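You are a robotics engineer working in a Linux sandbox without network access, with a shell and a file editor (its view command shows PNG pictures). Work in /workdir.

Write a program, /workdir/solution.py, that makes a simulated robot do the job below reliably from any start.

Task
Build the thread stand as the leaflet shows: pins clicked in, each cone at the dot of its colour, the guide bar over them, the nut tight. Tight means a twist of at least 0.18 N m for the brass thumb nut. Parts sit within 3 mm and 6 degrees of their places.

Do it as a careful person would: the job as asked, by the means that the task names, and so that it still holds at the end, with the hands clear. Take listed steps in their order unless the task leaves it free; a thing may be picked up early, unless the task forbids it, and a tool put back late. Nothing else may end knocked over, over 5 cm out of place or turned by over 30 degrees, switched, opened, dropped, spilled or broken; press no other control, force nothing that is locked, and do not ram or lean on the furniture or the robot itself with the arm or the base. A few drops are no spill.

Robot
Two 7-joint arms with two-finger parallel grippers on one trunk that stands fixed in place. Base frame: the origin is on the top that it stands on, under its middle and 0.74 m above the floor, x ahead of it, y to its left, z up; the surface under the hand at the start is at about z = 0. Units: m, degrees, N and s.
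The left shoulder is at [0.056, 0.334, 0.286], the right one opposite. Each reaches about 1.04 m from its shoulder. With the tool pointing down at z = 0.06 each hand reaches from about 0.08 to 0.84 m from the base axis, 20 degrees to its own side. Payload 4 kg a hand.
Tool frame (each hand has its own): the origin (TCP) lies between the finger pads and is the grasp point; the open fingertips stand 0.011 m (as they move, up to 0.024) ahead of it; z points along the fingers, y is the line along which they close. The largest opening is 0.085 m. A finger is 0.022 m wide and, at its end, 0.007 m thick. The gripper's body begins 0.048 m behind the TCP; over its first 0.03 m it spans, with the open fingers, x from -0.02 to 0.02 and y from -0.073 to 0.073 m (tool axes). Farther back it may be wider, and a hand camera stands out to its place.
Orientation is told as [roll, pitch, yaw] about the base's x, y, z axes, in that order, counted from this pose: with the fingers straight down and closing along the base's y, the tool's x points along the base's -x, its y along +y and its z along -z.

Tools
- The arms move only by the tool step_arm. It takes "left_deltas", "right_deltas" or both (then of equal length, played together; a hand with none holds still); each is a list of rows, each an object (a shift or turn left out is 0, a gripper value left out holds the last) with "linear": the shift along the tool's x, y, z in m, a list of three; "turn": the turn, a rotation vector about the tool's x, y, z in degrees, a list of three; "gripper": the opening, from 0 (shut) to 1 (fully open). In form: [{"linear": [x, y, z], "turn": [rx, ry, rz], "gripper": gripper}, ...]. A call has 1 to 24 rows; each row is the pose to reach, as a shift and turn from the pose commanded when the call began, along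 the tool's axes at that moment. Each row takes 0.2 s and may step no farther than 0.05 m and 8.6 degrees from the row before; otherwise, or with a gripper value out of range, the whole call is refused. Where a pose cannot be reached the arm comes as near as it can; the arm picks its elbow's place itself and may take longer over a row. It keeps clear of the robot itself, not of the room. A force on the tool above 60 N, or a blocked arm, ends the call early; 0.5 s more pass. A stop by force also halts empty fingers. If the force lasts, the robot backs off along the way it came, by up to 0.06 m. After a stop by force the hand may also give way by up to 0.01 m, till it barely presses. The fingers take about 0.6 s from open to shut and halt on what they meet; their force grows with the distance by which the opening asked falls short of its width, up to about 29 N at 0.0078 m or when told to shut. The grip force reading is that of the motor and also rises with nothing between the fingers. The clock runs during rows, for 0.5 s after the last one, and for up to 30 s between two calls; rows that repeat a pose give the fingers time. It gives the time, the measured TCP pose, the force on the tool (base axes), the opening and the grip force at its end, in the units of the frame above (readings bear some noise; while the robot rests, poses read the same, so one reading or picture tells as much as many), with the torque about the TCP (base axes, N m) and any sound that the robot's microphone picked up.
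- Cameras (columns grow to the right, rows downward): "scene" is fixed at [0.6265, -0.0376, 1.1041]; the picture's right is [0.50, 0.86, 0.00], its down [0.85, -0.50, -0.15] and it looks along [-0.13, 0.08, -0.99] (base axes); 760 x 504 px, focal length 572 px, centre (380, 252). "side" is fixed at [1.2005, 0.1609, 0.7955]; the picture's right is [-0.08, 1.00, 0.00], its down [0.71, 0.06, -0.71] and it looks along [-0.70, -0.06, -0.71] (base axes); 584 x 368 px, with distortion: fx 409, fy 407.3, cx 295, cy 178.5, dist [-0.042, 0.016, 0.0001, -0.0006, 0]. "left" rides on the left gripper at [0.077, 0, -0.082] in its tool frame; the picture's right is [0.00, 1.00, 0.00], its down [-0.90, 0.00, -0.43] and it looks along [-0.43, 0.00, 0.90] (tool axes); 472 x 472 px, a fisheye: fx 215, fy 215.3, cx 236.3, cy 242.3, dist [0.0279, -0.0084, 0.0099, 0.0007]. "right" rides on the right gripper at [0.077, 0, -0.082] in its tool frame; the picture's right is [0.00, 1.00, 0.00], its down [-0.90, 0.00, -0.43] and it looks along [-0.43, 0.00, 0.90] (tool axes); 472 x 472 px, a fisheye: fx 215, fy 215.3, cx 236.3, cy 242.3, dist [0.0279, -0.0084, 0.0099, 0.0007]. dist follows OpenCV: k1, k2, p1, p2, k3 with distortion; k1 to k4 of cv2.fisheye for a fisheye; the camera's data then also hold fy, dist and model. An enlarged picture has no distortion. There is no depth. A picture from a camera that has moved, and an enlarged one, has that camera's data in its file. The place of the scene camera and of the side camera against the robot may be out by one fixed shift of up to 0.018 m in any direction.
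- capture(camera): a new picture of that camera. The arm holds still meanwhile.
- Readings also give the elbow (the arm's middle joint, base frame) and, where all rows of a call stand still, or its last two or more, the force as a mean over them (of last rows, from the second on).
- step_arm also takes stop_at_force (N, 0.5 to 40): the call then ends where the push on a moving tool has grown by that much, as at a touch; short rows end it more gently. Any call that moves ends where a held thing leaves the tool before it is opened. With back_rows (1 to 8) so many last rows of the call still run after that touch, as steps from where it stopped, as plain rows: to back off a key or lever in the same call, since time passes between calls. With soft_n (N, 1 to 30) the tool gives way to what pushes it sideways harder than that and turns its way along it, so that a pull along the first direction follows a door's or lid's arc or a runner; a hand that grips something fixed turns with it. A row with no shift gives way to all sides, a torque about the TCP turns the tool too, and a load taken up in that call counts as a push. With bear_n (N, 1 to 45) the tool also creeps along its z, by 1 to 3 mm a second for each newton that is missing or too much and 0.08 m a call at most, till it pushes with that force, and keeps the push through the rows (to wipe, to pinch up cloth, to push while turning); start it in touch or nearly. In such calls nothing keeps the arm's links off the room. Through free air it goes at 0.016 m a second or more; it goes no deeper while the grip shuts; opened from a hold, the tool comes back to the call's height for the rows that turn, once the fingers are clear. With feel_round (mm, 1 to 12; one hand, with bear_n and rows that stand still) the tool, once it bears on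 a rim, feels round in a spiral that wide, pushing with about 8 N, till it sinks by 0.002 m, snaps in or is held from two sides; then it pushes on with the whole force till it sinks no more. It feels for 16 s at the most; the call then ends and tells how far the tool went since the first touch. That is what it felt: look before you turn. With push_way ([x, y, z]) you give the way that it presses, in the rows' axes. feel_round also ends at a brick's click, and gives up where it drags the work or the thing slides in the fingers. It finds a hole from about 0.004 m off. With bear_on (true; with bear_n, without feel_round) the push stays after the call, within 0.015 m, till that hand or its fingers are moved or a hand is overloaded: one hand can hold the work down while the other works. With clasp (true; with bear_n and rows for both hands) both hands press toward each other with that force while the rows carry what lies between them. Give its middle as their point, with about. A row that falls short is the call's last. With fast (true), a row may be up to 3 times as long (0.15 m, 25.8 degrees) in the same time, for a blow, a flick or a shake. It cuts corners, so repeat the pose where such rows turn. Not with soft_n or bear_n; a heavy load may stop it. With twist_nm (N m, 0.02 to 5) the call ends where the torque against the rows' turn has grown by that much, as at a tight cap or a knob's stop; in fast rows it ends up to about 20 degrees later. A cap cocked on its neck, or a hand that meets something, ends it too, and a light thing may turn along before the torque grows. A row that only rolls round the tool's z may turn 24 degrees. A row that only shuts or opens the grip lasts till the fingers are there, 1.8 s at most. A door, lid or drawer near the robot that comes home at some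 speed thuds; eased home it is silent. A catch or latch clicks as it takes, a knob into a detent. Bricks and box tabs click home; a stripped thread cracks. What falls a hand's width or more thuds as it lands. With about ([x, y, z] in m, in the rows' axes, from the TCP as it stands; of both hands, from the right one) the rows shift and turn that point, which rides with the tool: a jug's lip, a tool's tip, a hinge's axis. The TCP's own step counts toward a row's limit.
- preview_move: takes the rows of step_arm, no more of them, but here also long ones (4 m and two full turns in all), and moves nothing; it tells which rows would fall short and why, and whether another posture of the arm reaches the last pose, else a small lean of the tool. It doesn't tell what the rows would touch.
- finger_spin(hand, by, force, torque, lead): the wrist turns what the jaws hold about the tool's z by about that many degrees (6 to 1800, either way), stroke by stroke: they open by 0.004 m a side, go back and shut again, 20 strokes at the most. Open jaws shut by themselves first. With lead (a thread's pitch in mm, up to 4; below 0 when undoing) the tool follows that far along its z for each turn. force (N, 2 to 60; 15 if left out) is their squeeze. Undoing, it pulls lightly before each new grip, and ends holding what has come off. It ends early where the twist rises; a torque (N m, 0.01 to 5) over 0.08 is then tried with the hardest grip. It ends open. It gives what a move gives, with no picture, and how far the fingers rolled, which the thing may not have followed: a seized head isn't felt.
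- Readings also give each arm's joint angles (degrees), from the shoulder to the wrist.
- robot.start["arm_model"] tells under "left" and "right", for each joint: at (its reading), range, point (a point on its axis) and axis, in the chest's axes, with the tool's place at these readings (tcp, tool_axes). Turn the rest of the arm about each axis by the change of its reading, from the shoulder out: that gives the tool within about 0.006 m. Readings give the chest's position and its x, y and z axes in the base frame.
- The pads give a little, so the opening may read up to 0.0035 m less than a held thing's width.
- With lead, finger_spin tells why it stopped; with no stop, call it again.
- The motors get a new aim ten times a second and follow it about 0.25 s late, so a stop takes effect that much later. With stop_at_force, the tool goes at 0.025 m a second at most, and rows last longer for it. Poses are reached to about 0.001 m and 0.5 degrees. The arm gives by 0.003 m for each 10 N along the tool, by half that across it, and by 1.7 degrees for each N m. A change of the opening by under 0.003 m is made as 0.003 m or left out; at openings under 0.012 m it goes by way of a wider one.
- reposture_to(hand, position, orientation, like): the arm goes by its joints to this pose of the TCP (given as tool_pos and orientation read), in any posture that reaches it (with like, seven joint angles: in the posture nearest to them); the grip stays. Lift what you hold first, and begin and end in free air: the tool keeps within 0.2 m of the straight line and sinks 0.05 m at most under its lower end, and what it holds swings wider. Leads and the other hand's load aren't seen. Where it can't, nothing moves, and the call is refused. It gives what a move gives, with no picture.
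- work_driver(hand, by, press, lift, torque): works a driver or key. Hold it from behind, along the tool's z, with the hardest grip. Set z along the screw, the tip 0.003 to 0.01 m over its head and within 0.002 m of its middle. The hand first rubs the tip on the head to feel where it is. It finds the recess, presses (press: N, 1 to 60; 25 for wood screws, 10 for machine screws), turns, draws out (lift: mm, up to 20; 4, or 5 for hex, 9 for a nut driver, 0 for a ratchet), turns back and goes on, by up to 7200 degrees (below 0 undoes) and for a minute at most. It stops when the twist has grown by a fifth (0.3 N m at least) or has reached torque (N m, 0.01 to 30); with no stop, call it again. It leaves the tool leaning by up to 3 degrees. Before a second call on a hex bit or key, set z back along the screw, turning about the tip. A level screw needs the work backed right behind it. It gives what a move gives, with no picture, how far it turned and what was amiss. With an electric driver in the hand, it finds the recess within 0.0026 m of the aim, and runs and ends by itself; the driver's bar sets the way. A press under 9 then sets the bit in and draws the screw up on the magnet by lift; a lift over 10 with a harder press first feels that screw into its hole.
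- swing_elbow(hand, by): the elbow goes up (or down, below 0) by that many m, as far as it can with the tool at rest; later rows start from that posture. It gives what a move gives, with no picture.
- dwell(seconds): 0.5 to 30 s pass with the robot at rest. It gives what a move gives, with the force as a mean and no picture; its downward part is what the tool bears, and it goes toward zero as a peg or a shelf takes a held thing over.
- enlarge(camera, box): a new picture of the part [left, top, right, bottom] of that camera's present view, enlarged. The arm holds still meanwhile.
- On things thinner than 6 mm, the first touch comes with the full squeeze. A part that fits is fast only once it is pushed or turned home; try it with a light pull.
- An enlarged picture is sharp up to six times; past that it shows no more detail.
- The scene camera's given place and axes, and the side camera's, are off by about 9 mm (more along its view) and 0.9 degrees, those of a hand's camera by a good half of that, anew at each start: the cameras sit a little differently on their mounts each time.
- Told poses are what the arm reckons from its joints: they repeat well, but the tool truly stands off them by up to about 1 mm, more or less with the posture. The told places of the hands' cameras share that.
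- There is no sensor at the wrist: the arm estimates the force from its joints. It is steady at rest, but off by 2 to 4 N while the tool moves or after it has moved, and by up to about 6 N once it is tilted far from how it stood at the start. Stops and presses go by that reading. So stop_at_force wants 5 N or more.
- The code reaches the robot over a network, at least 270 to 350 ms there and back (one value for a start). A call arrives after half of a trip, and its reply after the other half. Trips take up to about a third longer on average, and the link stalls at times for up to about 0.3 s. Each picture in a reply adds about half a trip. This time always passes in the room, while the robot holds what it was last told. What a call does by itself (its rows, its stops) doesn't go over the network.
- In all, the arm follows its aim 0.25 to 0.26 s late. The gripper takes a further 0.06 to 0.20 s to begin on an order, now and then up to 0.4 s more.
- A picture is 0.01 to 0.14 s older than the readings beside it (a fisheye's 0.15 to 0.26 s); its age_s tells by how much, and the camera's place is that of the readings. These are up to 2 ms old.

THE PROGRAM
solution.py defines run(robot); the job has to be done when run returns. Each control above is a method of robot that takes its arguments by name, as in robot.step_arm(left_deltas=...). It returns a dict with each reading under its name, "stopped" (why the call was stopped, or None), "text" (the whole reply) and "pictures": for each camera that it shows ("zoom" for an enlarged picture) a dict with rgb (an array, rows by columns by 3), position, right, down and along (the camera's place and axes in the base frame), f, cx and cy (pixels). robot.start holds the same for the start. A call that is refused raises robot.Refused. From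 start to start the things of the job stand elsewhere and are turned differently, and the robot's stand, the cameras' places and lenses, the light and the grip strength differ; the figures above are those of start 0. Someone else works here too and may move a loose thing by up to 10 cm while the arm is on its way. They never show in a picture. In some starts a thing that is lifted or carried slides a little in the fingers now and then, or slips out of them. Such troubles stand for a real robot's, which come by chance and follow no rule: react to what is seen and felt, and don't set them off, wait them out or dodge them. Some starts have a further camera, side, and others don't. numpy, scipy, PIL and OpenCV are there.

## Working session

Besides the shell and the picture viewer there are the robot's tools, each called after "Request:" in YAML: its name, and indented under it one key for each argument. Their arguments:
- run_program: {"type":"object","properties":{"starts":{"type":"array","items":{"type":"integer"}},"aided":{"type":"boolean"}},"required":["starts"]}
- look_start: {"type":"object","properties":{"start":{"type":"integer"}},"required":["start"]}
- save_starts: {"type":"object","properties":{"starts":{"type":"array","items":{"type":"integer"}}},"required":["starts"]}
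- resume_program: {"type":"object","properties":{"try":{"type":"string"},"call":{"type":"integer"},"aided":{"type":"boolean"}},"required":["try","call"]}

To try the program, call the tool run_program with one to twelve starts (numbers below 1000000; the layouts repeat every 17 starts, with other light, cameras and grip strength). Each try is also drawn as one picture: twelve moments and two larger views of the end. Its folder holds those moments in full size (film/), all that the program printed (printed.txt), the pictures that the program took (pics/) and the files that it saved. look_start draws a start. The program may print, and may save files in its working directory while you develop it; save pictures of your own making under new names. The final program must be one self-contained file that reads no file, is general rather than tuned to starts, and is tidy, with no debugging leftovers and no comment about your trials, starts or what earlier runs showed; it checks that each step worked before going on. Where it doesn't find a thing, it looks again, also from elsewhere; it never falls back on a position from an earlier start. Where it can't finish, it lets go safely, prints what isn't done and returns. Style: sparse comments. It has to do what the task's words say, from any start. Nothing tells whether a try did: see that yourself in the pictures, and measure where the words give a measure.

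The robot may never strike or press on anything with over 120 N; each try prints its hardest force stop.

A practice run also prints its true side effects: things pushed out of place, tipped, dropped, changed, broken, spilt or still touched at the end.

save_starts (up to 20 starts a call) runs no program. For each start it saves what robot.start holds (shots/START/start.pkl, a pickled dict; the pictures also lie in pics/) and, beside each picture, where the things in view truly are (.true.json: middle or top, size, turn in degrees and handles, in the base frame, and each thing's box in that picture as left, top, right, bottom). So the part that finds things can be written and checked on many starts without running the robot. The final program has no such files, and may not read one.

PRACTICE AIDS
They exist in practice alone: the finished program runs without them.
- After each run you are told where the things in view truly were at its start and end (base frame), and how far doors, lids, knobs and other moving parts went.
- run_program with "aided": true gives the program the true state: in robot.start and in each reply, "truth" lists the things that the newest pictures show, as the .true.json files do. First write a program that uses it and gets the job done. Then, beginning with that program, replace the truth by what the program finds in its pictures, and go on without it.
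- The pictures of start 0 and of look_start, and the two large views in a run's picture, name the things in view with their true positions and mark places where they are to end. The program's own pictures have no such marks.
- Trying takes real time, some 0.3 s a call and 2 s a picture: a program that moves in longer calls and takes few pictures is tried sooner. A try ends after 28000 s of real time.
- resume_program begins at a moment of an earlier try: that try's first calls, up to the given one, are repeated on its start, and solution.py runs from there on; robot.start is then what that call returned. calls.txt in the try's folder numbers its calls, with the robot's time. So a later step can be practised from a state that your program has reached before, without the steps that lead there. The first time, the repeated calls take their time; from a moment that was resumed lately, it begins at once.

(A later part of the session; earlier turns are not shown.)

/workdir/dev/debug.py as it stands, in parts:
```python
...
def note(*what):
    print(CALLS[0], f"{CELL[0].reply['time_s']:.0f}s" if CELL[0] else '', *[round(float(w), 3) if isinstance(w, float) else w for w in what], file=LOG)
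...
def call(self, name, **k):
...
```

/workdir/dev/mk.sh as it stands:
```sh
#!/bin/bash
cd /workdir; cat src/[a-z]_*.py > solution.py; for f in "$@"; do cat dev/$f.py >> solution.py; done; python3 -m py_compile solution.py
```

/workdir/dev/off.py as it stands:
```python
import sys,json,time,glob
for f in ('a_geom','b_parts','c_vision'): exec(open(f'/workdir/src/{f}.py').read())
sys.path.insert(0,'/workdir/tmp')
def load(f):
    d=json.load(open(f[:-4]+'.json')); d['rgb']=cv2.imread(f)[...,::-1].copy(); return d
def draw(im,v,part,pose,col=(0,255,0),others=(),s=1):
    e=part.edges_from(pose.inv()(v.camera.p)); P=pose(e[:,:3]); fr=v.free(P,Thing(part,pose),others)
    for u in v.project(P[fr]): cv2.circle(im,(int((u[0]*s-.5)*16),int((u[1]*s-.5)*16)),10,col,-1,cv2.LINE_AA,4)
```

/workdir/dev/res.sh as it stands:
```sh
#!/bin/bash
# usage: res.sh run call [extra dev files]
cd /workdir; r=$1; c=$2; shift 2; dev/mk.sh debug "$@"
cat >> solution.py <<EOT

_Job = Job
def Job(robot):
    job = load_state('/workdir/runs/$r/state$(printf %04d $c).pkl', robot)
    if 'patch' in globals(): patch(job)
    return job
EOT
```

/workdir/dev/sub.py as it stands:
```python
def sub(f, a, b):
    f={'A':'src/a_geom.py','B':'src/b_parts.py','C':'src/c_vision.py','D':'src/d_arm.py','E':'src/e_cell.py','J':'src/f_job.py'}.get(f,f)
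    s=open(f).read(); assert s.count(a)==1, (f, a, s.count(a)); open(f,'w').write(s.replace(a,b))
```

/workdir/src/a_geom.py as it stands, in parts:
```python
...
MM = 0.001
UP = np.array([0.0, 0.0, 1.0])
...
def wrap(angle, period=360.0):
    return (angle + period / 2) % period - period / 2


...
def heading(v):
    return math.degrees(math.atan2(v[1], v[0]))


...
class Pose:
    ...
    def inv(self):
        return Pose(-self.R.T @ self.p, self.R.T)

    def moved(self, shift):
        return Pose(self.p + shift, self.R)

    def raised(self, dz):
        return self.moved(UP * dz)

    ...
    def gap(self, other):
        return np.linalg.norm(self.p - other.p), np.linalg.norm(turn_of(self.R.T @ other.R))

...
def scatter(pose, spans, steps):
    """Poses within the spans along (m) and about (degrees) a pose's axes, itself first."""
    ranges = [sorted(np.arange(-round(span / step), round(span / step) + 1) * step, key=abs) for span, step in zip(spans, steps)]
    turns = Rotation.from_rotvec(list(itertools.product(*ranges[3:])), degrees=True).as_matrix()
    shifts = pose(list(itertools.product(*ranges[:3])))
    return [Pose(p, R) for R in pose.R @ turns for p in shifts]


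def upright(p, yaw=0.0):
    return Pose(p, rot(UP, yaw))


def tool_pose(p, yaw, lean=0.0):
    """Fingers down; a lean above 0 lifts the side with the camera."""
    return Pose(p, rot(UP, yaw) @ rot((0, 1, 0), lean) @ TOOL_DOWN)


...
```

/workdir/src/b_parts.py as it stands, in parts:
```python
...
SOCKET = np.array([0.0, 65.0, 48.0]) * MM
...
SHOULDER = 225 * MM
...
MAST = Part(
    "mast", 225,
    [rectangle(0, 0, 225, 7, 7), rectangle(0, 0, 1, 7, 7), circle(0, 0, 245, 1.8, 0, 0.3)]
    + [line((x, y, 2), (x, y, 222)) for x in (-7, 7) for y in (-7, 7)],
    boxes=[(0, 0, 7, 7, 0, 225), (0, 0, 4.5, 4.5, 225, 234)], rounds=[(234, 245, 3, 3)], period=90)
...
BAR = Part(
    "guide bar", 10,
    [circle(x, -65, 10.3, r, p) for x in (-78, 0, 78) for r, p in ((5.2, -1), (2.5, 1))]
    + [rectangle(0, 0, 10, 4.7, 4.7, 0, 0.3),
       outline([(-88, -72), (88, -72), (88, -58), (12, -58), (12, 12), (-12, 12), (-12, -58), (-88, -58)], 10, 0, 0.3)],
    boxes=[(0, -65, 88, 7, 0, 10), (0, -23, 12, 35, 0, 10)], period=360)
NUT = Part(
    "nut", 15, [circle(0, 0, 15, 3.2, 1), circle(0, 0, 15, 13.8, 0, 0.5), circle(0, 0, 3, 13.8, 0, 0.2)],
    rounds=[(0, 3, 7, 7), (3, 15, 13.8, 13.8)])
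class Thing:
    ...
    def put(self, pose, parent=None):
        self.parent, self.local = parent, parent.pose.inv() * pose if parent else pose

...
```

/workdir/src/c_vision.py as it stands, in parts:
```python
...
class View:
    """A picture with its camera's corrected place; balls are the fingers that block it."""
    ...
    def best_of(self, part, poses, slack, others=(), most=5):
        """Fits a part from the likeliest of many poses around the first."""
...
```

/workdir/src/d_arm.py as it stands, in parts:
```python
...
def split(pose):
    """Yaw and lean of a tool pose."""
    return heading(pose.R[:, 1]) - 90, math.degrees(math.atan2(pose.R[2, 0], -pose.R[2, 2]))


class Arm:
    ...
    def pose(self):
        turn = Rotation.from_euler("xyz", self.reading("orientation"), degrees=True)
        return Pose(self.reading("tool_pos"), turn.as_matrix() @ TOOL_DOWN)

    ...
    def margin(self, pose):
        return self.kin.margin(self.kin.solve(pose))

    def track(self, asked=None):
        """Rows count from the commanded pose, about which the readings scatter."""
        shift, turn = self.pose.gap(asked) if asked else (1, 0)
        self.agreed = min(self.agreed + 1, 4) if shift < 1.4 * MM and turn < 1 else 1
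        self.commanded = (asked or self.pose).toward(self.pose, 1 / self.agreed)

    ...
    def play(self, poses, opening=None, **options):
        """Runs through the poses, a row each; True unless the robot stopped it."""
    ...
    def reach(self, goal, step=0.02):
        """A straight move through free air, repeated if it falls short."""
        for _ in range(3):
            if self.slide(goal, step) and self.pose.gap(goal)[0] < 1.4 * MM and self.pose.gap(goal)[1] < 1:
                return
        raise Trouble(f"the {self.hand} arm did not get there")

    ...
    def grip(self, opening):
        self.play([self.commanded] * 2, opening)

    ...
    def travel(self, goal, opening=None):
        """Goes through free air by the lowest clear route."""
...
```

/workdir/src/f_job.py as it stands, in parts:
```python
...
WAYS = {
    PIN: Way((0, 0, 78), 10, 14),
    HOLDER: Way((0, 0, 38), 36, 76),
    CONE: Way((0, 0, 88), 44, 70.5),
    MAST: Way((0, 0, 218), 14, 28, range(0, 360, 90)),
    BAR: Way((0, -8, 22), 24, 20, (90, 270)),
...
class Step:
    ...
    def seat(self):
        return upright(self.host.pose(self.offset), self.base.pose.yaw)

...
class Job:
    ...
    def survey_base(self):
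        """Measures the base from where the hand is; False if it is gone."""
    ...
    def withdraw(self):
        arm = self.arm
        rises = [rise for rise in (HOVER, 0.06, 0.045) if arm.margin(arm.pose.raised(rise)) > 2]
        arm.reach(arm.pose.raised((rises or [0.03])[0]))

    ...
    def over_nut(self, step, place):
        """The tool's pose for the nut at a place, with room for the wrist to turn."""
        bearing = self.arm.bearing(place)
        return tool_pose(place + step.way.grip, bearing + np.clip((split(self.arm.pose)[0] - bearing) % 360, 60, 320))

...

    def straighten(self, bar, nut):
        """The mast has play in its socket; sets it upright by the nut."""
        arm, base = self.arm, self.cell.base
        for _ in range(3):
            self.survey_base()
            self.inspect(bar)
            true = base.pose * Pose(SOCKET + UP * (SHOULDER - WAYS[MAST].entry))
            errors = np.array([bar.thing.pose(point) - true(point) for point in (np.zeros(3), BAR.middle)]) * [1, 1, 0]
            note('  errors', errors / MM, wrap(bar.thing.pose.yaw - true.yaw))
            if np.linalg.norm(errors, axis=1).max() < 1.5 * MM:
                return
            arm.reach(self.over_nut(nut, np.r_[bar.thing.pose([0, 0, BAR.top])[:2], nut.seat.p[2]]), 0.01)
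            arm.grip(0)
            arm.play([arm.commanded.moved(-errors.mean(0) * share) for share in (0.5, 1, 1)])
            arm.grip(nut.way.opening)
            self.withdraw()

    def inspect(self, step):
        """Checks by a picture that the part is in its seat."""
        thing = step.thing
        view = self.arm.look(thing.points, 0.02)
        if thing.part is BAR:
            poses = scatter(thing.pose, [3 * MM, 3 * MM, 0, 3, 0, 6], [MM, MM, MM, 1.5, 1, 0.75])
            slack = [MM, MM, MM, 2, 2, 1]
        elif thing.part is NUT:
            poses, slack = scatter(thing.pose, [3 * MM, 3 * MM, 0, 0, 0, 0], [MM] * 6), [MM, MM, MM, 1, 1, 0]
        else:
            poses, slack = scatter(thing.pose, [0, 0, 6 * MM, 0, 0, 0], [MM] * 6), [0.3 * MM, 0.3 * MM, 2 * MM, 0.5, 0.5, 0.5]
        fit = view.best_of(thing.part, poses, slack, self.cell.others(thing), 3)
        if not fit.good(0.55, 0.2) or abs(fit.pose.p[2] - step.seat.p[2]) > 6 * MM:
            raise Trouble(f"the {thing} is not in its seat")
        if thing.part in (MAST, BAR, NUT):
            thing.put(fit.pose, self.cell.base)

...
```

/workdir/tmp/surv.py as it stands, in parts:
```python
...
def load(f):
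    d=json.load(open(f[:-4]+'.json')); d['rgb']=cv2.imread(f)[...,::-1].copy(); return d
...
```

Request:
resume_program:
  try: "016_start9"
  call: 274

```text
start 9: the program ran to its end; ended at 774 s after 55 calls; force stops 0; side effects: none; picture: runs/017_start9/film.png
truly, at the start (base frame, m): thread stand base middle [0.398, 0.223, 0.024], turned -63.0 degrees; cone holder middle [0.545, 0.07, 0.025], turned -19.0 degrees; red thread cone middle [0.758, 0.435, 0.053], turned 50.0 degrees; cone holder middle [0.595, 0.156, 0.025], turned -8.0 degrees; yellow thread cone middle [0.585, 0.444, 0.053], turned 149.0 degrees; cone holder middle [0.781, 0.308, 0.025], turned -15.0 degrees; blue thread cone middle [0.555, 0.285, 0.053], turned -38.0 degrees; square mast middle [0.339, -0.048, 0.127], turned 37.0 degrees; thread guide bar middle [0.194, 0.079, 0.019], turned 53.0 degrees; spool pin middle [0.222, -0.136, 0.051], turned 37.0 degrees; spool pin middle [0.259, -0.108, 0.051], turned 37.0 degrees; spool pin middle [0.297, -0.08, 0.051], turned 37.0 degrees; brass thumb nut middle [0.51, -0.001, 0.008], turned -35.0 degrees; pin block middle [0.282, -0.091, 0.013], turned 37.0 degrees; wooden rest middle [0.2, 0.074, 0.007], turned 53.0 degrees; black thread cone middle [0.612, 0.35, 0.053], turned 45.0 degrees
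truly, at the end (base frame, m): thread stand base middle [0.398, 0.223, 0.024], turned -63.0 degrees; cone holder middle [0.416, 0.145, 0.045], turned -17.0 degrees; red thread cone middle [0.345, 0.283, 0.078], turned -93.0 degrees; cone holder middle [0.346, 0.284, 0.045], turned -31.0 degrees; yellow thread cone middle [0.382, 0.215, 0.078], turned 166.0 degrees; cone holder middle [0.381, 0.214, 0.045], turned -147.0 degrees; blue thread cone middle [0.416, 0.145, 0.078], turned -161.0 degrees; square mast middle [0.438, 0.243, 0.143], turned 27.0 degrees; thread guide bar middle [0.41, 0.228, 0.25], turned -64.0 degrees; spool pin middle [0.346, 0.284, 0.051], turned -134.0 degrees; spool pin middle [0.381, 0.215, 0.051], turned 77.0 degrees; spool pin middle [0.416, 0.145, 0.051], turned 159.0 degrees; brass thumb nut middle [0.436, 0.241, 0.263], turned -35.0 degrees; thread stand leaflet middle [0.36, 0.58, 0.133], turned 39.0 degrees
```

```bash
cd /workdir && cat > dev/lg.sh <<'EOF'
#!/bin/bash
# usage: lg.sh run from to   (compact call log)
awk -v a=$2 -v b=$3 '{n=($1=="c")?$2:$1} n+0>=a && n+0<=b' /workdir/runs/$1/log.txt | sed -E 's/ q( -?[0-9]+){7}//; s/step_arm/s/; s/stop_at_force/saf/; s/, /,/g; s/  +/ /g' | cut -c1-${4:-200}
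EOF
chmod +x dev/lg.sh; dev/lg.sh 017_start9 284 400
```

```text
284 524s fit_base fit base [ 0.04 -0.05 -0.2 ] [-0. -0. 0.] sup 0.88 seen 0.52
285 524s survey_host best_of stud [ 0. -0. 0.01] [ 0.23 -0.84 0. ] sup 0.72 seen 0.95
286 524s gauge fit nut [-0.33 0.2 0. ] [ 0.03 -0.52 0. ] sup 0.88 seen 0.89
286 524s gauge best_of nut [-1.15 -0.34 1.04] [0.05 0.14 0. ] sup 0.86 seen 0.88
 c 287 s l 2 [0.4366,0.243,0.3088] [0.4,0.2,36.5] F [2.1,-1.0,0.6] Tz -0.13 o 0.0278 26 
 c 288 s l 1 [0.4368,0.2417,0.2978] [0.6,0.3,36.5] F [0.9,-0.2,-0.1] Tz 0.13 o 0.0278 25 
 c 289 s l 2 [0.4359,0.2426,0.293] [0.6,0.3,36.5] F [1.1,-0.7,0.3] Tz 0.23 o 0.0278 26 
 c 290 s l 6 {'saf': 9} [0.4365,0.2425,0.2866] [0.3,0.3,36.5] F [1.2,-0.3,1.5] Tz 0.15 o 0.0278 26 
290 532s entered [ 0.05 -0.2 6.3 ] 0.1 F [ 1.2 -0.3 1.5]
 c 291 finger_sp l 0 {'by': 900,'lead': 1.0,'torque': 0.25} [0.4388,0.2413,0.2835] [0.7,-0.1,6.1] F [0.1,-0.4,-1.0] Tz 0.0 o 0.0411 0 ['fingers rolled: 750.0','strokes: 5']
 c 292 s l 1 [0.4356,0.2428,0.2831] [0.0,0.1,6.1] F [0.8,0.2,-1.6] Tz -0.07 o 0.0411 0 
 c 293 finger_sp l 0 {'by': 900,'lead': 1.0,'torque': 0.25} [0.4384,0.2446,0.2811] [0.7,0.9,-54.2] F [-0.1,-2.0,-0.6] Tz 0.03 o 0.0392 0 ['fingers rolled: 780.0','strokes: 5']
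 c 294 s l 1 [0.4358,0.2427,0.2819] [0.2,-0.1,-54.1] F [0.3,-0.6,-0.7] Tz -0.04 o 0.0392 0 
 c 295 finger_sp l 0 {'by': 900,'lead': 1.0,'torque': 0.25} [0.4377,0.2428,0.2793] [0.4,0.6,79.0] F [-0.1,0.3,-0.7] Tz -0.23 o 0.0392 0 ['fingers rolled: 618.0','strokes: 6','stopped: the twist at the
 c 296 s l 2 [0.4377,0.2428,0.2792] [0.4,0.6,79.0] F [-0.1,0.4,-0.6] Tz -0.23 o 0.05 0 
 c 297 s l 1 [0.4363,0.2433,0.2801] [0.0,0.2,79.0] F [0.6,0.5,-0.8] Tz -0.25 o 0.05 0 
 c 298 s l 2 [0.4364,0.2433,0.28] [0.0,0.3,79.0] F [0.7,0.4,-0.8] Tz -0.22 o 0.0259 25 
 c 299 s l 7 [0.4365,0.2435,0.28] [-0.2,0.0,74.1] F [3.1,1.7,-0.4] Tz 0.33 o 0.0259 26 
 c 300 s l 2 [0.4365,0.2435,0.28] [-0.2,0.0,73.0] F [0.7,0.8,-0.2] Tz -0.02 o 0.0503 0 
 c 301 s l 2 [0.4364,0.2435,0.28] [-0.2,0.0,73.1] F [0.7,0.7,-0.2] Tz -0.03 o 0.0503 0 
 c 302 s l 5 [0.4361,0.2429,0.3603] [0.2,0.2,72.0] F [-0.4,0.0,-2.0] Tz -0.08 o 0.0503 0 
 c 303 s l 1 [0.4372,0.2439,0.3605] [-0.2,-0.3,73.0] F [-1.2,-0.4,-1.3] Tz -0.12 o 0.0503 0 
304 733s inspect best_of nut [-0.55 -0.62 0.26] [ 0.02 0.03 -0. ] sup 0.97 seen 0.91
305 733s fit_base fit base [-0.14 0.31 -0.1 ] [-0. -0. 0.] sup 0.85 seen 0.29
306 733s inspect best_of guide bar [-0.19 -0.46 0.08] [-1.08 2.15 -0.6 ] sup 0.96 seen 0.93
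306 733s errors [[-3.37 -1.07 -0. ]
 c 307 s l 8 [0.4358,0.2423,0.2795] [-0.1,-0.2,73.0] F [0.3,0.3,-0.4] Tz 0.1 o 0.0503 0 
 c 308 s l 2 [0.4364,0.2428,0.2799] [-0.1,0.1,73.3] F [0.8,0.4,-0.5] Tz 0.22 o 0.0263 27 
 c 309 s l 3 [0.4392,0.2438,0.28] [0.1,0.2,73.3] F [-1.9,0.4,-0.9] Tz 0.19 o 0.0263 26 
 c 310 s l 2 [0.4393,0.2439,0.28] [0.1,0.2,73.4] F [-0.8,0.7,-1.1] Tz 0.08 o 0.0503 0 
 c 311 s l 4 [0.4392,0.244,0.3602] [-0.2,0.2,73.4] F [0.2,0.5,-1.1] Tz -0.05 o 0.0503 0 
312 743s fit_base fit base [-0.26 -0. 0.11] [ 0. 0. -0.03] sup 0.82 seen 0.18
313 743s inspect best_of guide bar [ 1.86 0.68 -0.42] [-0.61 0.97 -0.93] sup 0.96 seen 0.93
313 743s errors [[-1.51 -0.39 -0. ]
 c 314 s l 8 [0.438,0.2432,0.2803] [-0.1,0.2,73.4] F [0.1,0.7,-0.2] Tz 0.03 o 0.0503 0 
 c 315 s l 2 [0.4381,0.2434,0.2805] [-0.2,0.2,73.5] F [0.6,0.9,-0.2] Tz 0.13 o 0.0263 26 
 c 316 s l 3 [0.4392,0.2431,0.2805] [0.0,0.2,73.6] F [-1.2,1.5,-0.1] Tz 0.11 o 0.0263 26 
 c 317 s l 2 [0.4393,0.2431,0.2805] [0.1,0.1,73.6] F [-0.5,1.1,-0.5] Tz 0.0 o 0.0503 0 
 c 318 s l 5 [0.4392,0.2435,0.3608] [0.0,0.2,73.6] F [0.0,0.7,-2.9] Tz -0.13 o 0.0503 0 
319 754s fit_base fit base [0.48 0.13 0.15] [ 0. 0. -0.01] sup 0.87 seen 0.24
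320 754s inspect best_of guide bar [ 0.94 0.42 -0.06] [-0.11 0.12 -0.64] sup 0.95 seen 0.93
320 754s errors [[-0.57 0.03 -0. ]
 c 321 s l 8 [0.4396,0.2437,0.2799] [0.1,0.2,73.6] F [0.3,0.0,0.4] Tz 0.0 o 0.0503 0 
 c 322 s l 2 [0.4395,0.2439,0.2801] [0.1,0.2,73.7] F [-0.2,0.0,0.3] Tz 0.08 o 0.0263 25 
 c 323 s l 3 [0.4395,0.2439,0.2801] [0.1,0.2,73.7] F [-0.2,0.1,0.3] Tz 0.08 o 0.0259 26 
 c 324 s l 2 [0.4401,0.2431,0.2803] [0.1,0.2,73.7] F [-0.1,0.1,-0.2] Tz 0.04 o 0.0503 0 
 c 325 s l 4 [0.4401,0.243,0.3613] [0.0,0.2,73.7] F [1.4,-0.2,-2.2] Tz -0.02 o 0.0503 0 
 c 326 s l 5 [0.4395,0.243,0.4198] [0.1,0.2,73.7] F [0.5,0.4,-2.3] Tz -0.22 o 0.0503 0 
 c 327 swing_elb l 0 {'by': 0.3} [0.4397,0.2429,0.4201] [-0.1,-0.3,73.7] F [-0.4,0.4,-1.6] Tz -0.06 o 0.0503 0 ['left hand out of reach,approached as far as the arm can: row 1']
 c 328 s l 1 [0.44,0.2431,0.42] [0.2,0.1,73.7] F [-0.6,0.0,-1.5] Tz -0.03 o 0.0503 0 
 c 329 reposture l 0 [0.2892,0.6575,0.4406] [0.2,-0.1,-125.2] F [2.3,-1.4,-2.2] Tz 0.07 o 0.0503 0 
```

```bash
cd /workdir && grep -A1 errors runs/017_start9/log.txt | cut -c1-100; sed -n '320,326p' runs/017_start9/calls.txt; cat > solution.py <<'EOF'
def run(robot):
    def show(tag):
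        r = robot.capture(camera='left')
        print(tag, [(t['name'][:12], t.get('middle'), t.get('turn')) for t in r['truth'] if any(k in t['name'] for k in ('nut', 'guide'))])
    show('start')
    for k in range(3):
        robot.dwell(seconds=(1, 4, 10)[k]); show(k)
    r = robot.step_arm(left_deltas=[{'linear': [0, 0, -0.02 * k]} for k in (1, 2, 3, 4)]); show('up')
    for k in range(3):
        robot.dwell(seconds=(1, 4, 10)[k]); show(k)
EOF
python3 -c "
import json;print(json.load(open('/workdir/shots/2/pics/000_scene.true.json')))" | cut -c1-400
```

```text
306 733s   errors [[-3.37 -1.07 -0.  ]
 [-3.55 -0.77 -0.  ]] -0.632
--
313 743s   errors [[-1.51 -0.39 -0.  ]
 [-1.82  0.4  -0.  ]] -1.559
--
320 754s   errors [[-0.57  0.03 -0.  ]
 [-1.01  1.13 -0.  ]] -2.198
320 754.6 s enlarge
321 757.7 s step_arm
322 759.3 s step_arm
323 760.7 s step_arm
324 762.1 s step_arm
325 763.8 s step_arm
326 765.6 s step_arm
{'time_s': 0.0, 'things': [{'name': 'thread stand base', 'centre': [0.325, 0.105, 0.024], 'size': [0.236, 0.134, 0.048], 'yaw': 54.0, 'tilt': 0, 'foot_top_z': [0.0, 0.048], 'box': [204, 180, 319, 285]}, {'name': 'cone holder', 'centre': [0.618, 0.068, 0.025], 'size': [0.052, 0.052, 0.05], 'yaw': 175.0, 'tilt': 0, 'foot_top_z': [0.0, 0.05], 'box': [367, 268, 389, 290]}, {'name': 'red thread cone', 
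```

Request:
resume_program:
  try: "017_start9"
  call: 324
  aided: true

```text
start 9: the program ran to its end; ended at 802 s after 15 calls; force stops 0; side effects: none; picture: runs/018_start9/film.png
truly, at the start (base frame, m): thread stand base middle [0.398, 0.223, 0.024], turned -63.0 degrees; cone holder middle [0.545, 0.07, 0.025], turned -19.0 degrees; red thread cone middle [0.758, 0.435, 0.053], turned 50.0 degrees; cone holder middle [0.595, 0.156, 0.025], turned -8.0 degrees; yellow thread cone middle [0.585, 0.444, 0.053], turned 149.0 degrees; cone holder middle [0.781, 0.308, 0.025], turned -15.0 degrees; blue thread cone middle [0.555, 0.285, 0.053], turned -38.0 degrees; square mast middle [0.339, -0.048, 0.127], turned 37.0 degrees; thread guide bar middle [0.194, 0.079, 0.019], turned 53.0 degrees; spool pin middle [0.222, -0.136, 0.051], turned 37.0 degrees; spool pin middle [0.259, -0.108, 0.051], turned 37.0 degrees; spool pin middle [0.297, -0.08, 0.051], turned 37.0 degrees; brass thumb nut middle [0.51, -0.001, 0.008], turned -35.0 degrees; pin block middle [0.282, -0.091, 0.013], turned 37.0 degrees; wooden rest middle [0.2, 0.074, 0.007], turned 53.0 degrees; black thread cone middle [0.612, 0.35, 0.053], turned 45.0 degrees
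truly, at the end (base frame, m): thread stand base middle [0.398, 0.223, 0.024], turned -63.0 degrees; cone holder middle [0.416, 0.145, 0.045], turned -17.0 degrees; red thread cone middle [0.345, 0.283, 0.078], turned -93.0 degrees; cone holder middle [0.346, 0.284, 0.045], turned -31.0 degrees; yellow thread cone middle [0.382, 0.215, 0.078], turned 166.0 degrees; cone holder middle [0.381, 0.214, 0.045], turned -147.0 degrees; blue thread cone middle [0.416, 0.145, 0.078], turned -161.0 degrees; square mast middle [0.438, 0.243, 0.143], turned 27.0 degrees; thread guide bar middle [0.41, 0.228, 0.25], turned -64.0 degrees; spool pin middle [0.416, 0.145, 0.051], turned 159.0 degrees; brass thumb nut middle [0.436, 0.241, 0.263], turned -35.0 degrees; black thread cone middle [0.612, 0.35, 0.053], turned 45.0 degrees; thread stand leaflet middle [0.36, 0.58, 0.133], turned 39.0 degrees
start [('thread guide', None, None), ('brass thumb ', None, None)]
0 [('thread guide', None, None), ('brass thumb ', None, None)]
1 [('thread guide', None, None), ('brass thumb ', None, None)]
2 [('thread guide', None, None), ('brass thumb ', None, None)]
up [('thread guide', None, None), ('brass thumb ', None, None)]
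0 [('thread guide', None, None), ('brass thumb ', None, None)]
1 [('thread guide', None, None), ('brass thumb ', None, None)]
2 [('thread guide', None, None), ('brass thumb ', None, None)]
```

```bash
cd /workdir && cat > tmp/creep.py <<'EOF'
exec(open('/workdir/dev/off.py').read())
import re
np.set_printoptions(precision=2, suppress=True, linewidth=200)
log=open(f'runs/016_start9/log.txt').read()
m=re.search(r'calibrated \[(.*?)\] \[(.*?)\] (.*)',log); corr=np.r_[np.array(m[1].split(),float)*MM,np.radians(np.array(m[2].split(),float))]; print(m[3])
for f in sorted(glob.glob('runs/018_start9/pics/*_left.png'))[-8:]:
    v=View(load(f),corr)
    fit=v.best_of(NUT,scatter(Pose([.438,.243,.2545]),[4*MM,4*MM,0,0,0,0],[MM]*6),[MM,MM,0.1*MM,.1,.1,0])
    print(f[-12:],fit.pose.p/MM,fit.support)
EOF
python3 tmp/creep.py; tail -15 runs/018_start9/calls.txt | tr '\n' ';'
```

```text
[381.53 214.72   0.01] -63.243 {('red', 'yellow', 'blue')}
372_left.png [436.62 241.27 254.5 ] 0.9533582089552239
374_left.png [436.63 241.25 254.5 ] 0.9347014925373137
376_left.png [436.54 241.23 254.5 ] 0.917910447761194
378_left.png [436.65 241.29 254.5 ] 0.9347014925373137
380_left.png [436.95 240.62 254.5 ] 0.8675373134328359
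382_left.png [436.76 240.47 254.5 ] 0.8526119402985074
384_left.png [436.78 240.46 254.5 ] 0.8712686567164178
387_left.png [436.7  240.52 254.5 ] 0.8544776119402987
325 762.5 s capture;326 764.6 s dwell;327 764.9 s capture;328 769.8 s dwell;329 770.1 s capture;330 781.1 s dwell;331 781.4 s capture;332 783.1 s step_arm;333 783.4 s capture;334 785.4 s dwell;335 785.7 s capture;336 790.6 s dwell;337 790.9 s capture;338 801.8 s dwell;339 802.1 s capture;
```

```bash
cd /workdir && python3 - <<'EOF'
exec(open('dev/sub.py').read())
s=open('src/f_job.py').read()
i=s.index('    def straighten(self'); j=s.index('    def inspect(self, step):')
s=s[:i]+'''    def straighten(self, bar, nut):
        """The bar's weight tips the mast in its socket; rocking it back moves its foot so that it stands upright."""
        arm, base = self.arm, self.cell.base
        for rocked in range(4):
            self.survey_base()
            self.inspect(bar)
            true = base.pose * Pose(SOCKET + UP * (SHOULDER - WAYS[MAST].entry))
            error = (bar.thing.pose(BAR.middle / 2) - true(BAR.middle / 2)) * [1, 1, 0]
            note('  errors', error / MM, wrap(bar.thing.pose.yaw - true.yaw))
            if rocked == 3 or rocked and np.linalg.norm(error) < 1.3 * MM:
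                return
            arm.reach(self.over_nut(nut, np.r_[bar.thing.pose([0, 0, BAR.top])[:2], nut.seat.p[2]]), 0.01)
            arm.grip(0)
            goal, back = arm.commanded.moved(-error), true.R[:, 1]
            arm.play([goal.moved(back * way * MM) for way in (0, 1.5, 3, 3, 3, 2, 1, 0.3, 0.3)])
            arm.grip(nut.way.opening)
            self.withdraw()

'''+s[j:]
open('src/f_job.py','w').write(s)
EOF
dev/res.sh 016_start9 274
```

```text
(no output)
```

Request:
resume_program:
  try: "016_start9"
  call: 274

```text
start 9: the program ran to its end; ended at 782 s after 57 calls; force stops 0; side effects: none; picture: runs/019_start9/film.png
truly, at the start (base frame, m): thread stand base middle [0.398, 0.223, 0.024], turned -63.0 degrees; cone holder middle [0.545, 0.07, 0.025], turned -19.0 degrees; red thread cone middle [0.758, 0.435, 0.053], turned 50.0 degrees; cone holder middle [0.595, 0.156, 0.025], turned -8.0 degrees; yellow thread cone middle [0.585, 0.444, 0.053], turned 149.0 degrees; cone holder middle [0.781, 0.308, 0.025], turned -15.0 degrees; blue thread cone middle [0.555, 0.285, 0.053], turned -38.0 degrees; square mast middle [0.339, -0.048, 0.127], turned 37.0 degrees; thread guide bar middle [0.194, 0.079, 0.019], turned 53.0 degrees; spool pin middle [0.222, -0.136, 0.051], turned 37.0 degrees; spool pin middle [0.259, -0.108, 0.051], turned 37.0 degrees; spool pin middle [0.297, -0.08, 0.051], turned 37.0 degrees; brass thumb nut middle [0.51, -0.001, 0.008], turned -35.0 degrees; pin block middle [0.282, -0.091, 0.013], turned 37.0 degrees; wooden rest middle [0.2, 0.074, 0.007], turned 53.0 degrees; black thread cone middle [0.612, 0.35, 0.053], turned 45.0 degrees
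truly, at the end (base frame, m): thread stand base middle [0.398, 0.223, 0.024], turned -63.0 degrees; cone holder middle [0.416, 0.145, 0.045], turned -17.0 degrees; red thread cone middle [0.345, 0.284, 0.078], turned -93.0 degrees; cone holder middle [0.346, 0.284, 0.045], turned -31.0 degrees; yellow thread cone middle [0.382, 0.215, 0.078], turned 166.0 degrees; cone holder middle [0.381, 0.214, 0.045], turned -147.0 degrees; blue thread cone middle [0.416, 0.145, 0.078], turned -161.0 degrees; square mast middle [0.437, 0.245, 0.143], turned 27.0 degrees; thread guide bar middle [0.407, 0.232, 0.25], turned -65.0 degrees; spool pin middle [0.381, 0.215, 0.051], turned 77.0 degrees; spool pin middle [0.416, 0.145, 0.051], turned 159.0 degrees; brass thumb nut middle [0.434, 0.246, 0.263], turned -38.0 degrees; thread stand leaflet middle [0.36, 0.58, 0.133], turned 39.0 degrees
```

```bash
cd /workdir && dev/lg.sh 019_start9 295 400 170
```

```text
 c 295 finger_sp l 0 {'by': 900,'lead': 1.0,'torque': 0.25} [0.4381,0.2434,0.2814] [0.3,0.2,75.5] F [0.9,1.2,-0.6] Tz -0.05 o 0.0392 0 ['fingers rolled: 464.0','strokes: 
 c 296 s l 2 [0.4381,0.2434,0.2814] [0.3,0.2,75.5] F [0.9,1.1,-0.6] Tz -0.06 o 0.0503 0 
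 c 297 s l 1 [0.4369,0.2438,0.2802] [0.3,0.2,75.5] F [1.7,0.9,-0.6] Tz 0.02 o 0.0503 0 
 c 298 s l 2 [0.4372,0.2437,0.2804] [0.1,0.1,75.6] F [1.7,1.0,-0.5] Tz 0.02 o 0.0259 26 
 c 299 s l 7 [0.4374,0.2436,0.2803] [0.0,-0.1,70.7] F [2.5,0.8,-0.8] Tz 0.52 o 0.0259 26 
 c 300 s l 2 [0.4367,0.2429,0.2802] [0.0,-0.1,69.7] F [1.0,0.5,-0.3] Tz 0.01 o 0.0503 0 
 c 301 s l 2 [0.4366,0.2429,0.2802] [0.0,-0.1,69.7] F [1.0,0.4,-0.4] Tz 0.01 o 0.0503 0 
 c 302 s l 4 [0.4358,0.2431,0.3605] [0.2,0.1,68.7] F [0.5,0.5,-1.9] Tz -0.17 o 0.0503 0 
 c 303 s l 1 [0.4373,0.2429,0.3603] [-0.1,-0.3,69.7] F [-0.8,0.4,-1.4] Tz -0.1 o 0.0503 0 
304 735s inspect best_of nut [-1.14 0.47 0.11] [ 0.21 -0.18 0. ] sup 0.98 seen 0.91
305 735s fit_base fit base [-0.15 0.04 -0.06] [-0. -0. 0.02] sup 0.82 seen 0.43
306 735s inspect best_of guide bar [-0.87 0.55 0.24] [-1.17 1.82 -1.3 ] sup 0.96 seen 0.93
306 735s errors [-4.23 0.26 -0. ] -1.33
 c 307 s l 8 [0.4356,0.244,0.2797] [0.0,0.3,69.7] F [0.9,0.3,-0.8] Tz 0.0 o 0.0503 0 
 c 308 s l 2 [0.4353,0.2438,0.2807] [-0.2,0.1,69.8] F [1.0,0.3,0.9] Tz -0.01 o 0.0263 27 
 c 309 s l 9 [0.4399,0.2433,0.2808] [0.2,-0.1,69.9] F [-1.2,1.1,-1.3] Tz 0.05 o 0.0263 26 
 c 310 s l 2 [0.4398,0.2432,0.2808] [0.2,0.0,69.9] F [0.0,0.3,-1.5] Tz -0.1 o 0.0507 0 
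 c 311 s l 5 [0.4392,0.2426,0.3609] [0.0,0.0,69.9] F [0.6,1.1,-1.6] Tz -0.08 o 0.0507 0 
312 747s fit_base fit base [ 0.21 0.05 -0.09] [-0. -0. -0.] sup 0.88 seen 0.26
313 747s inspect best_of guide bar [ 2.52 -0.02 -0.21] [-0.35 1.11 -1.13] sup 0.95 seen 0.94
313 747s errors [-1.79 0.53 -0. ] -2.457
 c 314 s l 9 [0.4387,0.2436,0.2797] [0.2,0.0,69.9] F [-0.2,0.7,0.4] Tz 0.0 o 0.0503 0 
 c 315 s l 2 [0.4387,0.2438,0.2802] [0.1,-0.1,70.0] F [0.3,1.3,0.3] Tz 0.1 o 0.0263 26 
 c 316 s l 9 [0.4405,0.2431,0.2801] [0.3,-0.2,70.1] F [-1.7,1.2,-1.1] Tz 0.0 o 0.0263 26 
 c 317 s l 2 [0.4404,0.2433,0.2801] [-0.2,0.1,70.1] F [-0.4,0.6,-1.9] Tz -0.08 o 0.0503 0 
 c 318 s l 4 [0.4404,0.2436,0.3608] [-0.2,0.2,70.1] F [-0.4,-0.8,-1.9] Tz -0.18 o 0.0503 0 
319 758s fit_base fit base [-0.33 0. -0.13] [-0. -0. -0.02] sup 0.74 seen 0.29
320 758s inspect best_of guide bar [-1.23 -2.54 0.13] [ 0.79 -0.38 1.16] sup 0.96 seen 0.94
320 758s errors [-2.91 -2.32 -0. ] -1.301
 c 321 s l 9 [0.4365,0.2407,0.2804] [-0.1,0.1,70.1] F [0.3,-1.0,-0.6] Tz -0.04 o 0.0503 0 
 c 322 s l 2 [0.4366,0.2409,0.2807] [-0.2,0.2,70.3] F [0.9,-0.7,-0.7] Tz 0.04 o 0.0263 26 
 c 323 s l 9 [0.4396,0.2436,0.2806] [-0.1,0.1,70.3] F [-1.0,-0.3,-1.6] Tz 0.05 o 0.0263 26 
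 c 324 s l 2 [0.4399,0.2435,0.2799] [-0.1,0.1,70.3] F [-0.5,-0.4,-1.3] Tz 0.01 o 0.0503 0 
 c 325 s l 4 [0.4401,0.2438,0.3602] [-0.2,0.1,70.3] F [0.7,0.6,-1.8] Tz -0.15 o 0.0503 0 
326 770s fit_base fit base [ 0.12 0.05 -0.14] [-0. -0. -0.] sup 0.86 seen 0.23
327 770s inspect best_of guide bar [-2.2 4.11 -0.21] [-1.38 -0.25 0. ] sup 0.95 seen 0.93
327 770s errors [-5.12 1.85 -0. ] -1.299
 c 328 s l 5 [0.4399,0.2437,0.4199] [-0.1,0.1,70.3] F [1.0,-0.7,-2.7] Tz -0.01 o 0.0503 0 
 c 329 swing_elb l 0 {'by': 0.3} [0.4398,0.2437,0.4198] [-0.1,0.1,70.3] F [1.4,-0.3,-1.3] Tz -0.04 o 0.0503 0 ['left hand out of reach,approached as far as the arm can: r
 c 330 s l 1 [0.4398,0.2438,0.4197] [-0.1,0.1,70.3] F [1.4,-0.2,-1.3] Tz -0.03 o 0.0503 0 
 c 331 reposture l 0 [0.2895,0.6577,0.4397] [0.1,0.1,-124.8] F [0.9,-1.1,-1.2] Tz -0.07 o 0.0503 0 
```

```bash
cd /workdir && python3 - <<'EOF'
exec(open('dev/sub.py').read())
s=open('src/f_job.py').read()
i=s.index('    def straighten(self'); j=s.index('    def inspect(self, step):')
s=s[:i]+'''    def straighten(self, bar, nut):
        """The mast has play in its socket; the jaws nudge it upright by the nut, without squeezing."""
        arm, base = self.arm, self.cell.base
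        for tries_left in range(4, -1, -1):
            self.survey_base()
            self.inspect(bar)
            true = base.pose * Pose(SOCKET + UP * (SHOULDER - WAYS[MAST].entry))
            error = (bar.thing.pose(BAR.middle / 2) - true(BAR.middle / 2)) * [1, 1, 0]
            note('  errors', error / MM, wrap(bar.thing.pose.yaw - true.yaw))
            if np.linalg.norm(error) < 1.2 * MM or not tries_left:
                return
            place = np.r_[(bar.thing.pose([0, 0, BAR.top]) - error)[:2], nut.seat.p[2]] + nut.way.grip
            poses = [tool_pose(place, heading(error) + turn) for turn in (90, 270)]
            pose = max(poses, key=lambda pose: min(arm.margin(pose), 25) - pose.gap(arm.pose)[1] / 30)
            arm.travel(pose.raised(0.04))
            arm.reach(pose, 0.01)
            for room in (2 * np.linalg.norm(error) + 3 * MM, 0.6 * MM, 0.6 * MM):
                arm.grip(nut.way.width + room)
            arm.grip(nut.way.opening)
            self.withdraw()

'''+s[j:]
open('src/f_job.py','w').write(s)
EOF
cat > dev/x5.py <<'EOF'
def patch(job):
    bar, nut = job.steps[-1] if False else job.done[-1], job.steps[-1]
    def build():
        arm = job.arm; job.cell.reply = job.cell.robot.start; arm.track()
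        nut.thing.put(nut.seat, job.cell.base)
        for k in range(3):
            job.straighten(bar, nut)
            job.cell.call('dwell', seconds=10)
            job.straighten(bar, nut)
            if k == 2: break
            note('== flick')
            arm.reach(job.over_nut(nut, nut.seat.p + [0.0025, (-0.003, 0.003)[k], 0]), 0.01)
            arm.grip(0); arm.grip(0.05); job.withdraw()
    job.build = build
EOF
dev/res.sh 016_start9 274 x5
```

```text
(no output)
```

Request:
resume_program:
  try: "019_start9"
  call: 325

```text
start 9: the program ran to its end; ended at 1140 s after 261 calls; force stops 0; side effects: none; picture: runs/020_start9/film.png
truly, at the start (base frame, m): thread stand base middle [0.398, 0.223, 0.024], turned -63.0 degrees; cone holder middle [0.545, 0.07, 0.025], turned -19.0 degrees; red thread cone middle [0.758, 0.435, 0.053], turned 50.0 degrees; cone holder middle [0.595, 0.156, 0.025], turned -8.0 degrees; yellow thread cone middle [0.585, 0.444, 0.053], turned 149.0 degrees; cone holder middle [0.781, 0.308, 0.025], turned -15.0 degrees; blue thread cone middle [0.555, 0.285, 0.053], turned -38.0 degrees; square mast middle [0.339, -0.048, 0.127], turned 37.0 degrees; thread guide bar middle [0.194, 0.079, 0.019], turned 53.0 degrees; spool pin middle [0.222, -0.136, 0.051], turned 37.0 degrees; spool pin middle [0.259, -0.108, 0.051], turned 37.0 degrees; spool pin middle [0.297, -0.08, 0.051], turned 37.0 degrees; brass thumb nut middle [0.51, -0.001, 0.008], turned -35.0 degrees; pin block middle [0.282, -0.091, 0.013], turned 37.0 degrees; wooden rest middle [0.2, 0.074, 0.007], turned 53.0 degrees; black thread cone middle [0.612, 0.35, 0.053], turned 45.0 degrees
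truly, at the end (base frame, m): thread stand base middle [0.398, 0.223, 0.024], turned -63.0 degrees; cone holder middle [0.416, 0.145, 0.045], turned -17.0 degrees; red thread cone middle [0.345, 0.284, 0.078], turned -93.0 degrees; cone holder middle [0.346, 0.284, 0.045], turned -31.0 degrees; yellow thread cone middle [0.382, 0.215, 0.078], turned 166.0 degrees; cone holder middle [0.381, 0.214, 0.045], turned -147.0 degrees; blue thread cone middle [0.416, 0.145, 0.078], turned -161.0 degrees; square mast middle [0.437, 0.243, 0.143], turned 27.0 degrees; thread guide bar middle [0.409, 0.23, 0.25], turned -65.0 degrees; spool pin middle [0.381, 0.215, 0.051], turned 77.0 degrees; spool pin middle [0.416, 0.145, 0.051], turned 159.0 degrees; brass thumb nut middle [0.436, 0.243, 0.263], turned -38.0 degrees; black thread cone middle [0.612, 0.35, 0.053], turned 45.0 degrees; thread stand leaflet middle [0.36, 0.58, 0.133], turned 39.0 degrees
```

```bash
cd /workdir && grep 'errors\|==\|!!\|dwell' runs/020_start9/log.txt | cut -c1-100; dev/lg.sh 020_start9 277 286 170
```

```text
278 770s   errors [-5.19  2.01 -0.  ] -1.338
289 786s   errors [-3.6  -0.79 -0.  ] -1.277
298 799s   errors [-3.78 -1.12 -0.  ] -1.157
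307 812s   errors [-3.81 -1.4  -0.  ] -1.141
316 825s   errors [-3.78 -1.23 -0.  ] -1.058
  c 317 dwell r 0 {'seconds': 10} [0.2897, -0.6574, 0.4399] [0.2, -0.2, 125.2] F [-0.6, -5.1, 1.2] T
319 837s   errors [-4.2  -0.47 -0.  ] -0.651
328 850s   errors [-4.38 -0.43 -0.  ] -0.643
337 862s   errors [-3.97 -0.42 -0.  ] -0.663
346 874s   errors [-4.45 -0.06 -0.  ] -0.717
356 886s   errors [-4.21 -0.57 -0.  ] -0.766
356 886s == flick
363 896s   errors [-4.23 -0.75 -0.  ] -0.713
372 909s   errors [-4.22 -1.57 -0.  ] -1.175
381 921s   errors [-3.83 -0.42 -0.  ] -0.567
391 934s   errors [-3.68 -0.06 -0.  ] -0.713
401 947s   errors [-3.74 -0.03 -0.  ] -0.747
  c 402 dwell r 0 {'seconds': 10} [0.2897, -0.6574, 0.4399] [0.2, -0.2, 125.2] F [-0.8, -5.4, 1.3] T
405 960s   errors [-3.8  -0.03 -0.  ] -0.719
415 973s   errors [-3.78 -0.21 -0.  ] -0.716
425 986s   errors [-3.8  -0.26 -0.  ] -0.726
435 999s   errors [-3.83 -0.3  -0.  ] -0.719
445 1012s   errors [-3.88 -0.15 -0.  ] -0.684
445 1012s == flick
451 1022s   errors [-4.09 -0.35 -0.  ] -0.608
461 1034s   errors [-4.19 -0.25 -0.  ] -0.627
471 1047s   errors [-4.27 -0.29 -0.  ] -0.708
481 1060s   errors [-4.21 -0.12 -0.  ] -0.676
491 1074s   errors [-4.06  0.   -0.  ] -0.691
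  c 492 dwell r 0 {'seconds': 10} [0.2897, -0.6574, 0.4399] [0.2, -0.2, 125.2] F [-1.0, -5.5, 1.5] T
495 1086s   errors [-4.07  0.04 -0.  ] -0.679
505 1099s   errors [-4.25 -0.1  -0.  ] -0.669
515 1112s   errors [-4.12 -0.22 -0.  ] -0.709
525 1125s   errors [-4.29 -0.09 -0.  ] -0.707
535 1138s   errors [-4.2  -0.57 -0.  ] -0.752
277 770s fit_base fit base [ 0.2 -0.05 -0.25] [-0. -0. 0.03] sup 0.62 seen 0.32
278 770s inspect best_of guide bar [-1.84 2.25 -0.02] [-2.07 2.21 -1.33] sup 0.93 seen 0.93
278 770s errors [-5.19 2.01 -0. ] -1.338
 c 279 s l 5 [0.4397,0.2435,0.3197] [0.0,0.1,68.7] F [0.8,0.5,1.0] Tz -0.03 o 0.0503 0 
 c 280 swing_elb l 0 {'by': 0.3} [0.4397,0.2435,0.3201] [0.0,0.0,68.7] F [0.8,0.1,-0.1] Tz -0.1 o 0.0503 0 ['left hand out of reach,approached as far as the arm can: row 
 c 281 s l 1 [0.4397,0.2436,0.32] [0.0,0.0,68.7] F [0.7,0.2,-0.2] Tz -0.1 o 0.0503 0 
 c 282 s l 4 [0.4396,0.2434,0.2807] [0.1,0.1,69.3] F [-0.1,0.7,0.2] Tz -0.01 o 0.0503 0 
 c 283 s l 2 [0.4396,0.2434,0.2806] [0.0,0.1,69.2] F [0.0,0.7,0.1] Tz -0.01 o 0.0425 0 
 c 284 s l 2 [0.4396,0.2434,0.2805] [0.0,0.1,69.2] F [0.0,0.6,-0.1] Tz -0.01 o 0.0285 0 
 c 285 s l 2 [0.4396,0.2434,0.2805] [0.0,0.1,69.2] F [0.1,0.6,-0.2] Tz -0.01 o 0.0285 0 
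 c 286 s l 2 [0.4396,0.2434,0.2805] [0.0,0.1,69.2] F [0.0,0.7,0.3] Tz -0.01 o 0.0503 0 
```

```bash
cd /workdir && cat > dev/x5.py <<'EOF'
def patch(job):
    bar, nut = job.done[-1], job.steps[-1]
    def build():
        arm = job.arm; job.cell.reply = job.cell.robot.start; arm.track(); base = job.cell.base
        nut.thing.put(nut.seat, job.cell.base)
        def measure(tag):
            job.survey_base(); job.inspect(bar)
            true = base.pose * Pose(SOCKET + UP * (SHOULDER - WAYS[MAST].entry))
            note('  errors', tag, true.inv()(bar.thing.pose.p) / MM, wrap(bar.thing.pose.yaw - true.yaw))
            return true
        for over, fwd in ((3.5, 0), (4.5, 0), (5.2, 0), (5.2, 1.0), (4.5, 0.5)):
            true = measure('before')
            back = true.R[:, 1]
            place = np.r_[true.p[:2], nut.seat.p[2]] + nut.way.grip
            pose = max([tool_pose(place, heading(back) + t) for t in (90, 270)], key=lambda pose: min(arm.margin(pose), 25) - pose.gap(arm.pose)[1] / 30)
            arm.reach(pose.raised(0.04)); arm.reach(pose, 0.01)
            for room in (12, 0.6): arm.grip(nut.way.width + room * MM)
            arm.play([pose.moved(back * w * MM) for w in (1.5, 3, over, over, over)])
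            arm.play([pose.moved(back * w * MM) for w in (3, 2, 1, fwd, fwd)])
            arm.grip(0.05); job.withdraw()
            measure(f'after {over} {fwd}'); job.cell.call('dwell', seconds=10)
        measure('end')
    job.build = build
EOF
dev/res.sh 016_start9 274 x5
```

```text
(no output)
```

Request:
resume_program:
  try: "019_start9"
  call: 325

```text
start 9: the program ran to its end; ended at 906 s after 69 calls; force stops 0; side effects: none; picture: runs/021_start9/film.png
truly, at the start (base frame, m): thread stand base middle [0.398, 0.223, 0.024], turned -63.0 degrees; cone holder middle [0.545, 0.07, 0.025], turned -19.0 degrees; red thread cone middle [0.758, 0.435, 0.053], turned 50.0 degrees; cone holder middle [0.595, 0.156, 0.025], turned -8.0 degrees; yellow thread cone middle [0.585, 0.444, 0.053], turned 149.0 degrees; cone holder middle [0.781, 0.308, 0.025], turned -15.0 degrees; blue thread cone middle [0.555, 0.285, 0.053], turned -38.0 degrees; square mast middle [0.339, -0.048, 0.127], turned 37.0 degrees; thread guide bar middle [0.194, 0.079, 0.019], turned 53.0 degrees; spool pin middle [0.222, -0.136, 0.051], turned 37.0 degrees; spool pin middle [0.259, -0.108, 0.051], turned 37.0 degrees; spool pin middle [0.297, -0.08, 0.051], turned 37.0 degrees; brass thumb nut middle [0.51, -0.001, 0.008], turned -35.0 degrees; pin block middle [0.282, -0.091, 0.013], turned 37.0 degrees; wooden rest middle [0.2, 0.074, 0.007], turned 53.0 degrees; black thread cone middle [0.612, 0.35, 0.053], turned 45.0 degrees
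truly, at the end (base frame, m): thread stand base middle [0.398, 0.223, 0.024], turned -63.0 degrees; cone holder middle [0.416, 0.145, 0.045], turned -17.0 degrees; red thread cone middle [0.345, 0.284, 0.078], turned -93.0 degrees; cone holder middle [0.346, 0.284, 0.045], turned -31.0 degrees; yellow thread cone middle [0.382, 0.215, 0.078], turned 166.0 degrees; cone holder middle [0.381, 0.214, 0.045], turned -147.0 degrees; blue thread cone middle [0.416, 0.145, 0.078], turned -161.0 degrees; square mast middle [0.437, 0.243, 0.143], turned 27.0 degrees; thread guide bar middle [0.409, 0.23, 0.25], turned -65.0 degrees; spool pin middle [0.381, 0.215, 0.051], turned 77.0 degrees; spool pin middle [0.416, 0.145, 0.051], turned 159.0 degrees; brass thumb nut middle [0.436, 0.243, 0.263], turned -38.0 degrees; black thread cone middle [0.612, 0.35, 0.053], turned 45.0 degrees; thread stand leaflet middle [0.36, 0.58, 0.133], turned 39.0 degrees
```

```bash
cd /workdir && grep 'errors\|==\|!!' runs/021_start9/log.txt | cut -c1-100; dev/lg.sh 021_start9 279 400 130 | grep ' l 5 ' | head -24
```

```text
278 770s   errors before [-3.76 -3.74 -0.6 ] -1.327
288 786s   errors after 3.5 0 [-0.99 -1.49 -0.88] -0.466
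291 799s   errors before [-1.22 -1.61 -0.91] -0.421
301 813s   errors after 4.5 0 [-1.22 -1.07 -0.81] -0.45
304 825s   errors before [-1.31 -1.02 -0.77] -0.454
314 840s   errors after 5.2 0 [-1.6  -3.7  -0.69] -0.374
317 852s   errors before [-1.69 -3.85 -0.65] -0.418
327 867s   errors after 5.2 1.0 [-1.46 -2.4  -0.57] -0.449
330 879s   errors before [-1.63 -2.46 -0.7 ] -0.468
340 893s   errors after 4.5 0.5 [-1.47 -3.8  -0.48] -0.393
343 905s   errors end [-1.21 -3.5  -0.35] -0.687
 c 283 s l 5 [0.4427,0.2448,0.2807] [0.1,0.2,116.6] F [-0.9,-1.1,-0.6] Tz -0.04 o 0.0285 0 
 c 284 s l 5 [0.4398,0.2435,0.2805] [0.1,0.2,116.6] F [0.3,-0.4,-0.8] Tz 0.02 o 0.0285 0 
 c 286 s l 5 [0.4397,0.2437,0.3607] [0.1,0.2,116.7] F [0.3,1.5,-1.1] Tz -0.14 o 0.0503 0 
 c 296 s l 5 [0.4439,0.2447,0.2802] [0.2,0.1,116.2] F [-0.3,0.1,-1.8] Tz 0.0 o 0.0285 0 
 c 297 s l 5 [0.4403,0.2434,0.2805] [0.1,0.1,116.2] F [1.0,1.2,-1.1] Tz -0.09 o 0.0285 0 
 c 299 s l 5 [0.4401,0.2436,0.3607] [0.1,0.2,116.2] F [0.3,0.1,-2.0] Tz 0.02 o 0.0503 0 
 c 309 s l 5 [0.4445,0.2452,0.2807] [-0.2,0.0,116.2] F [-1.2,-1.7,-0.3] Tz -0.01 o 0.0289 1 
 c 310 s l 5 [0.4409,0.243,0.2805] [-0.3,0.0,116.2] F [1.5,-0.1,-1.3] Tz -0.05 o 0.0285 0 
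 c 312 s l 5 [0.4404,0.2429,0.3606] [-0.3,0.0,116.2] F [-0.4,-0.1,-2.0] Tz -0.13 o 0.0503 0 
 c 319 s l 5 [0.4401,0.2431,0.2801] [0.2,0.0,116.2] F [0.0,-0.2,-0.2] Tz -0.1 o 0.0503 0 
 c 322 s l 5 [0.4448,0.2447,0.2801] [0.3,0.0,116.2] F [-2.2,-0.9,-1.6] Tz -0.04 o 0.0289 1 
 c 323 s l 5 [0.4408,0.2435,0.2802] [0.2,0.0,116.2] F [-0.2,0.7,-1.4] Tz -0.06 o 0.0285 0 
 c 335 s l 5 [0.4439,0.2453,0.2803] [0.1,0.0,116.2] F [-1.1,-1.0,-0.4] Tz -0.02 o 0.0285 0 
 c 336 s l 5 [0.441,0.2431,0.2802] [0.0,0.0,116.2] F [0.2,0.1,-0.1] Tz 0.06 o 0.0285 0 
```

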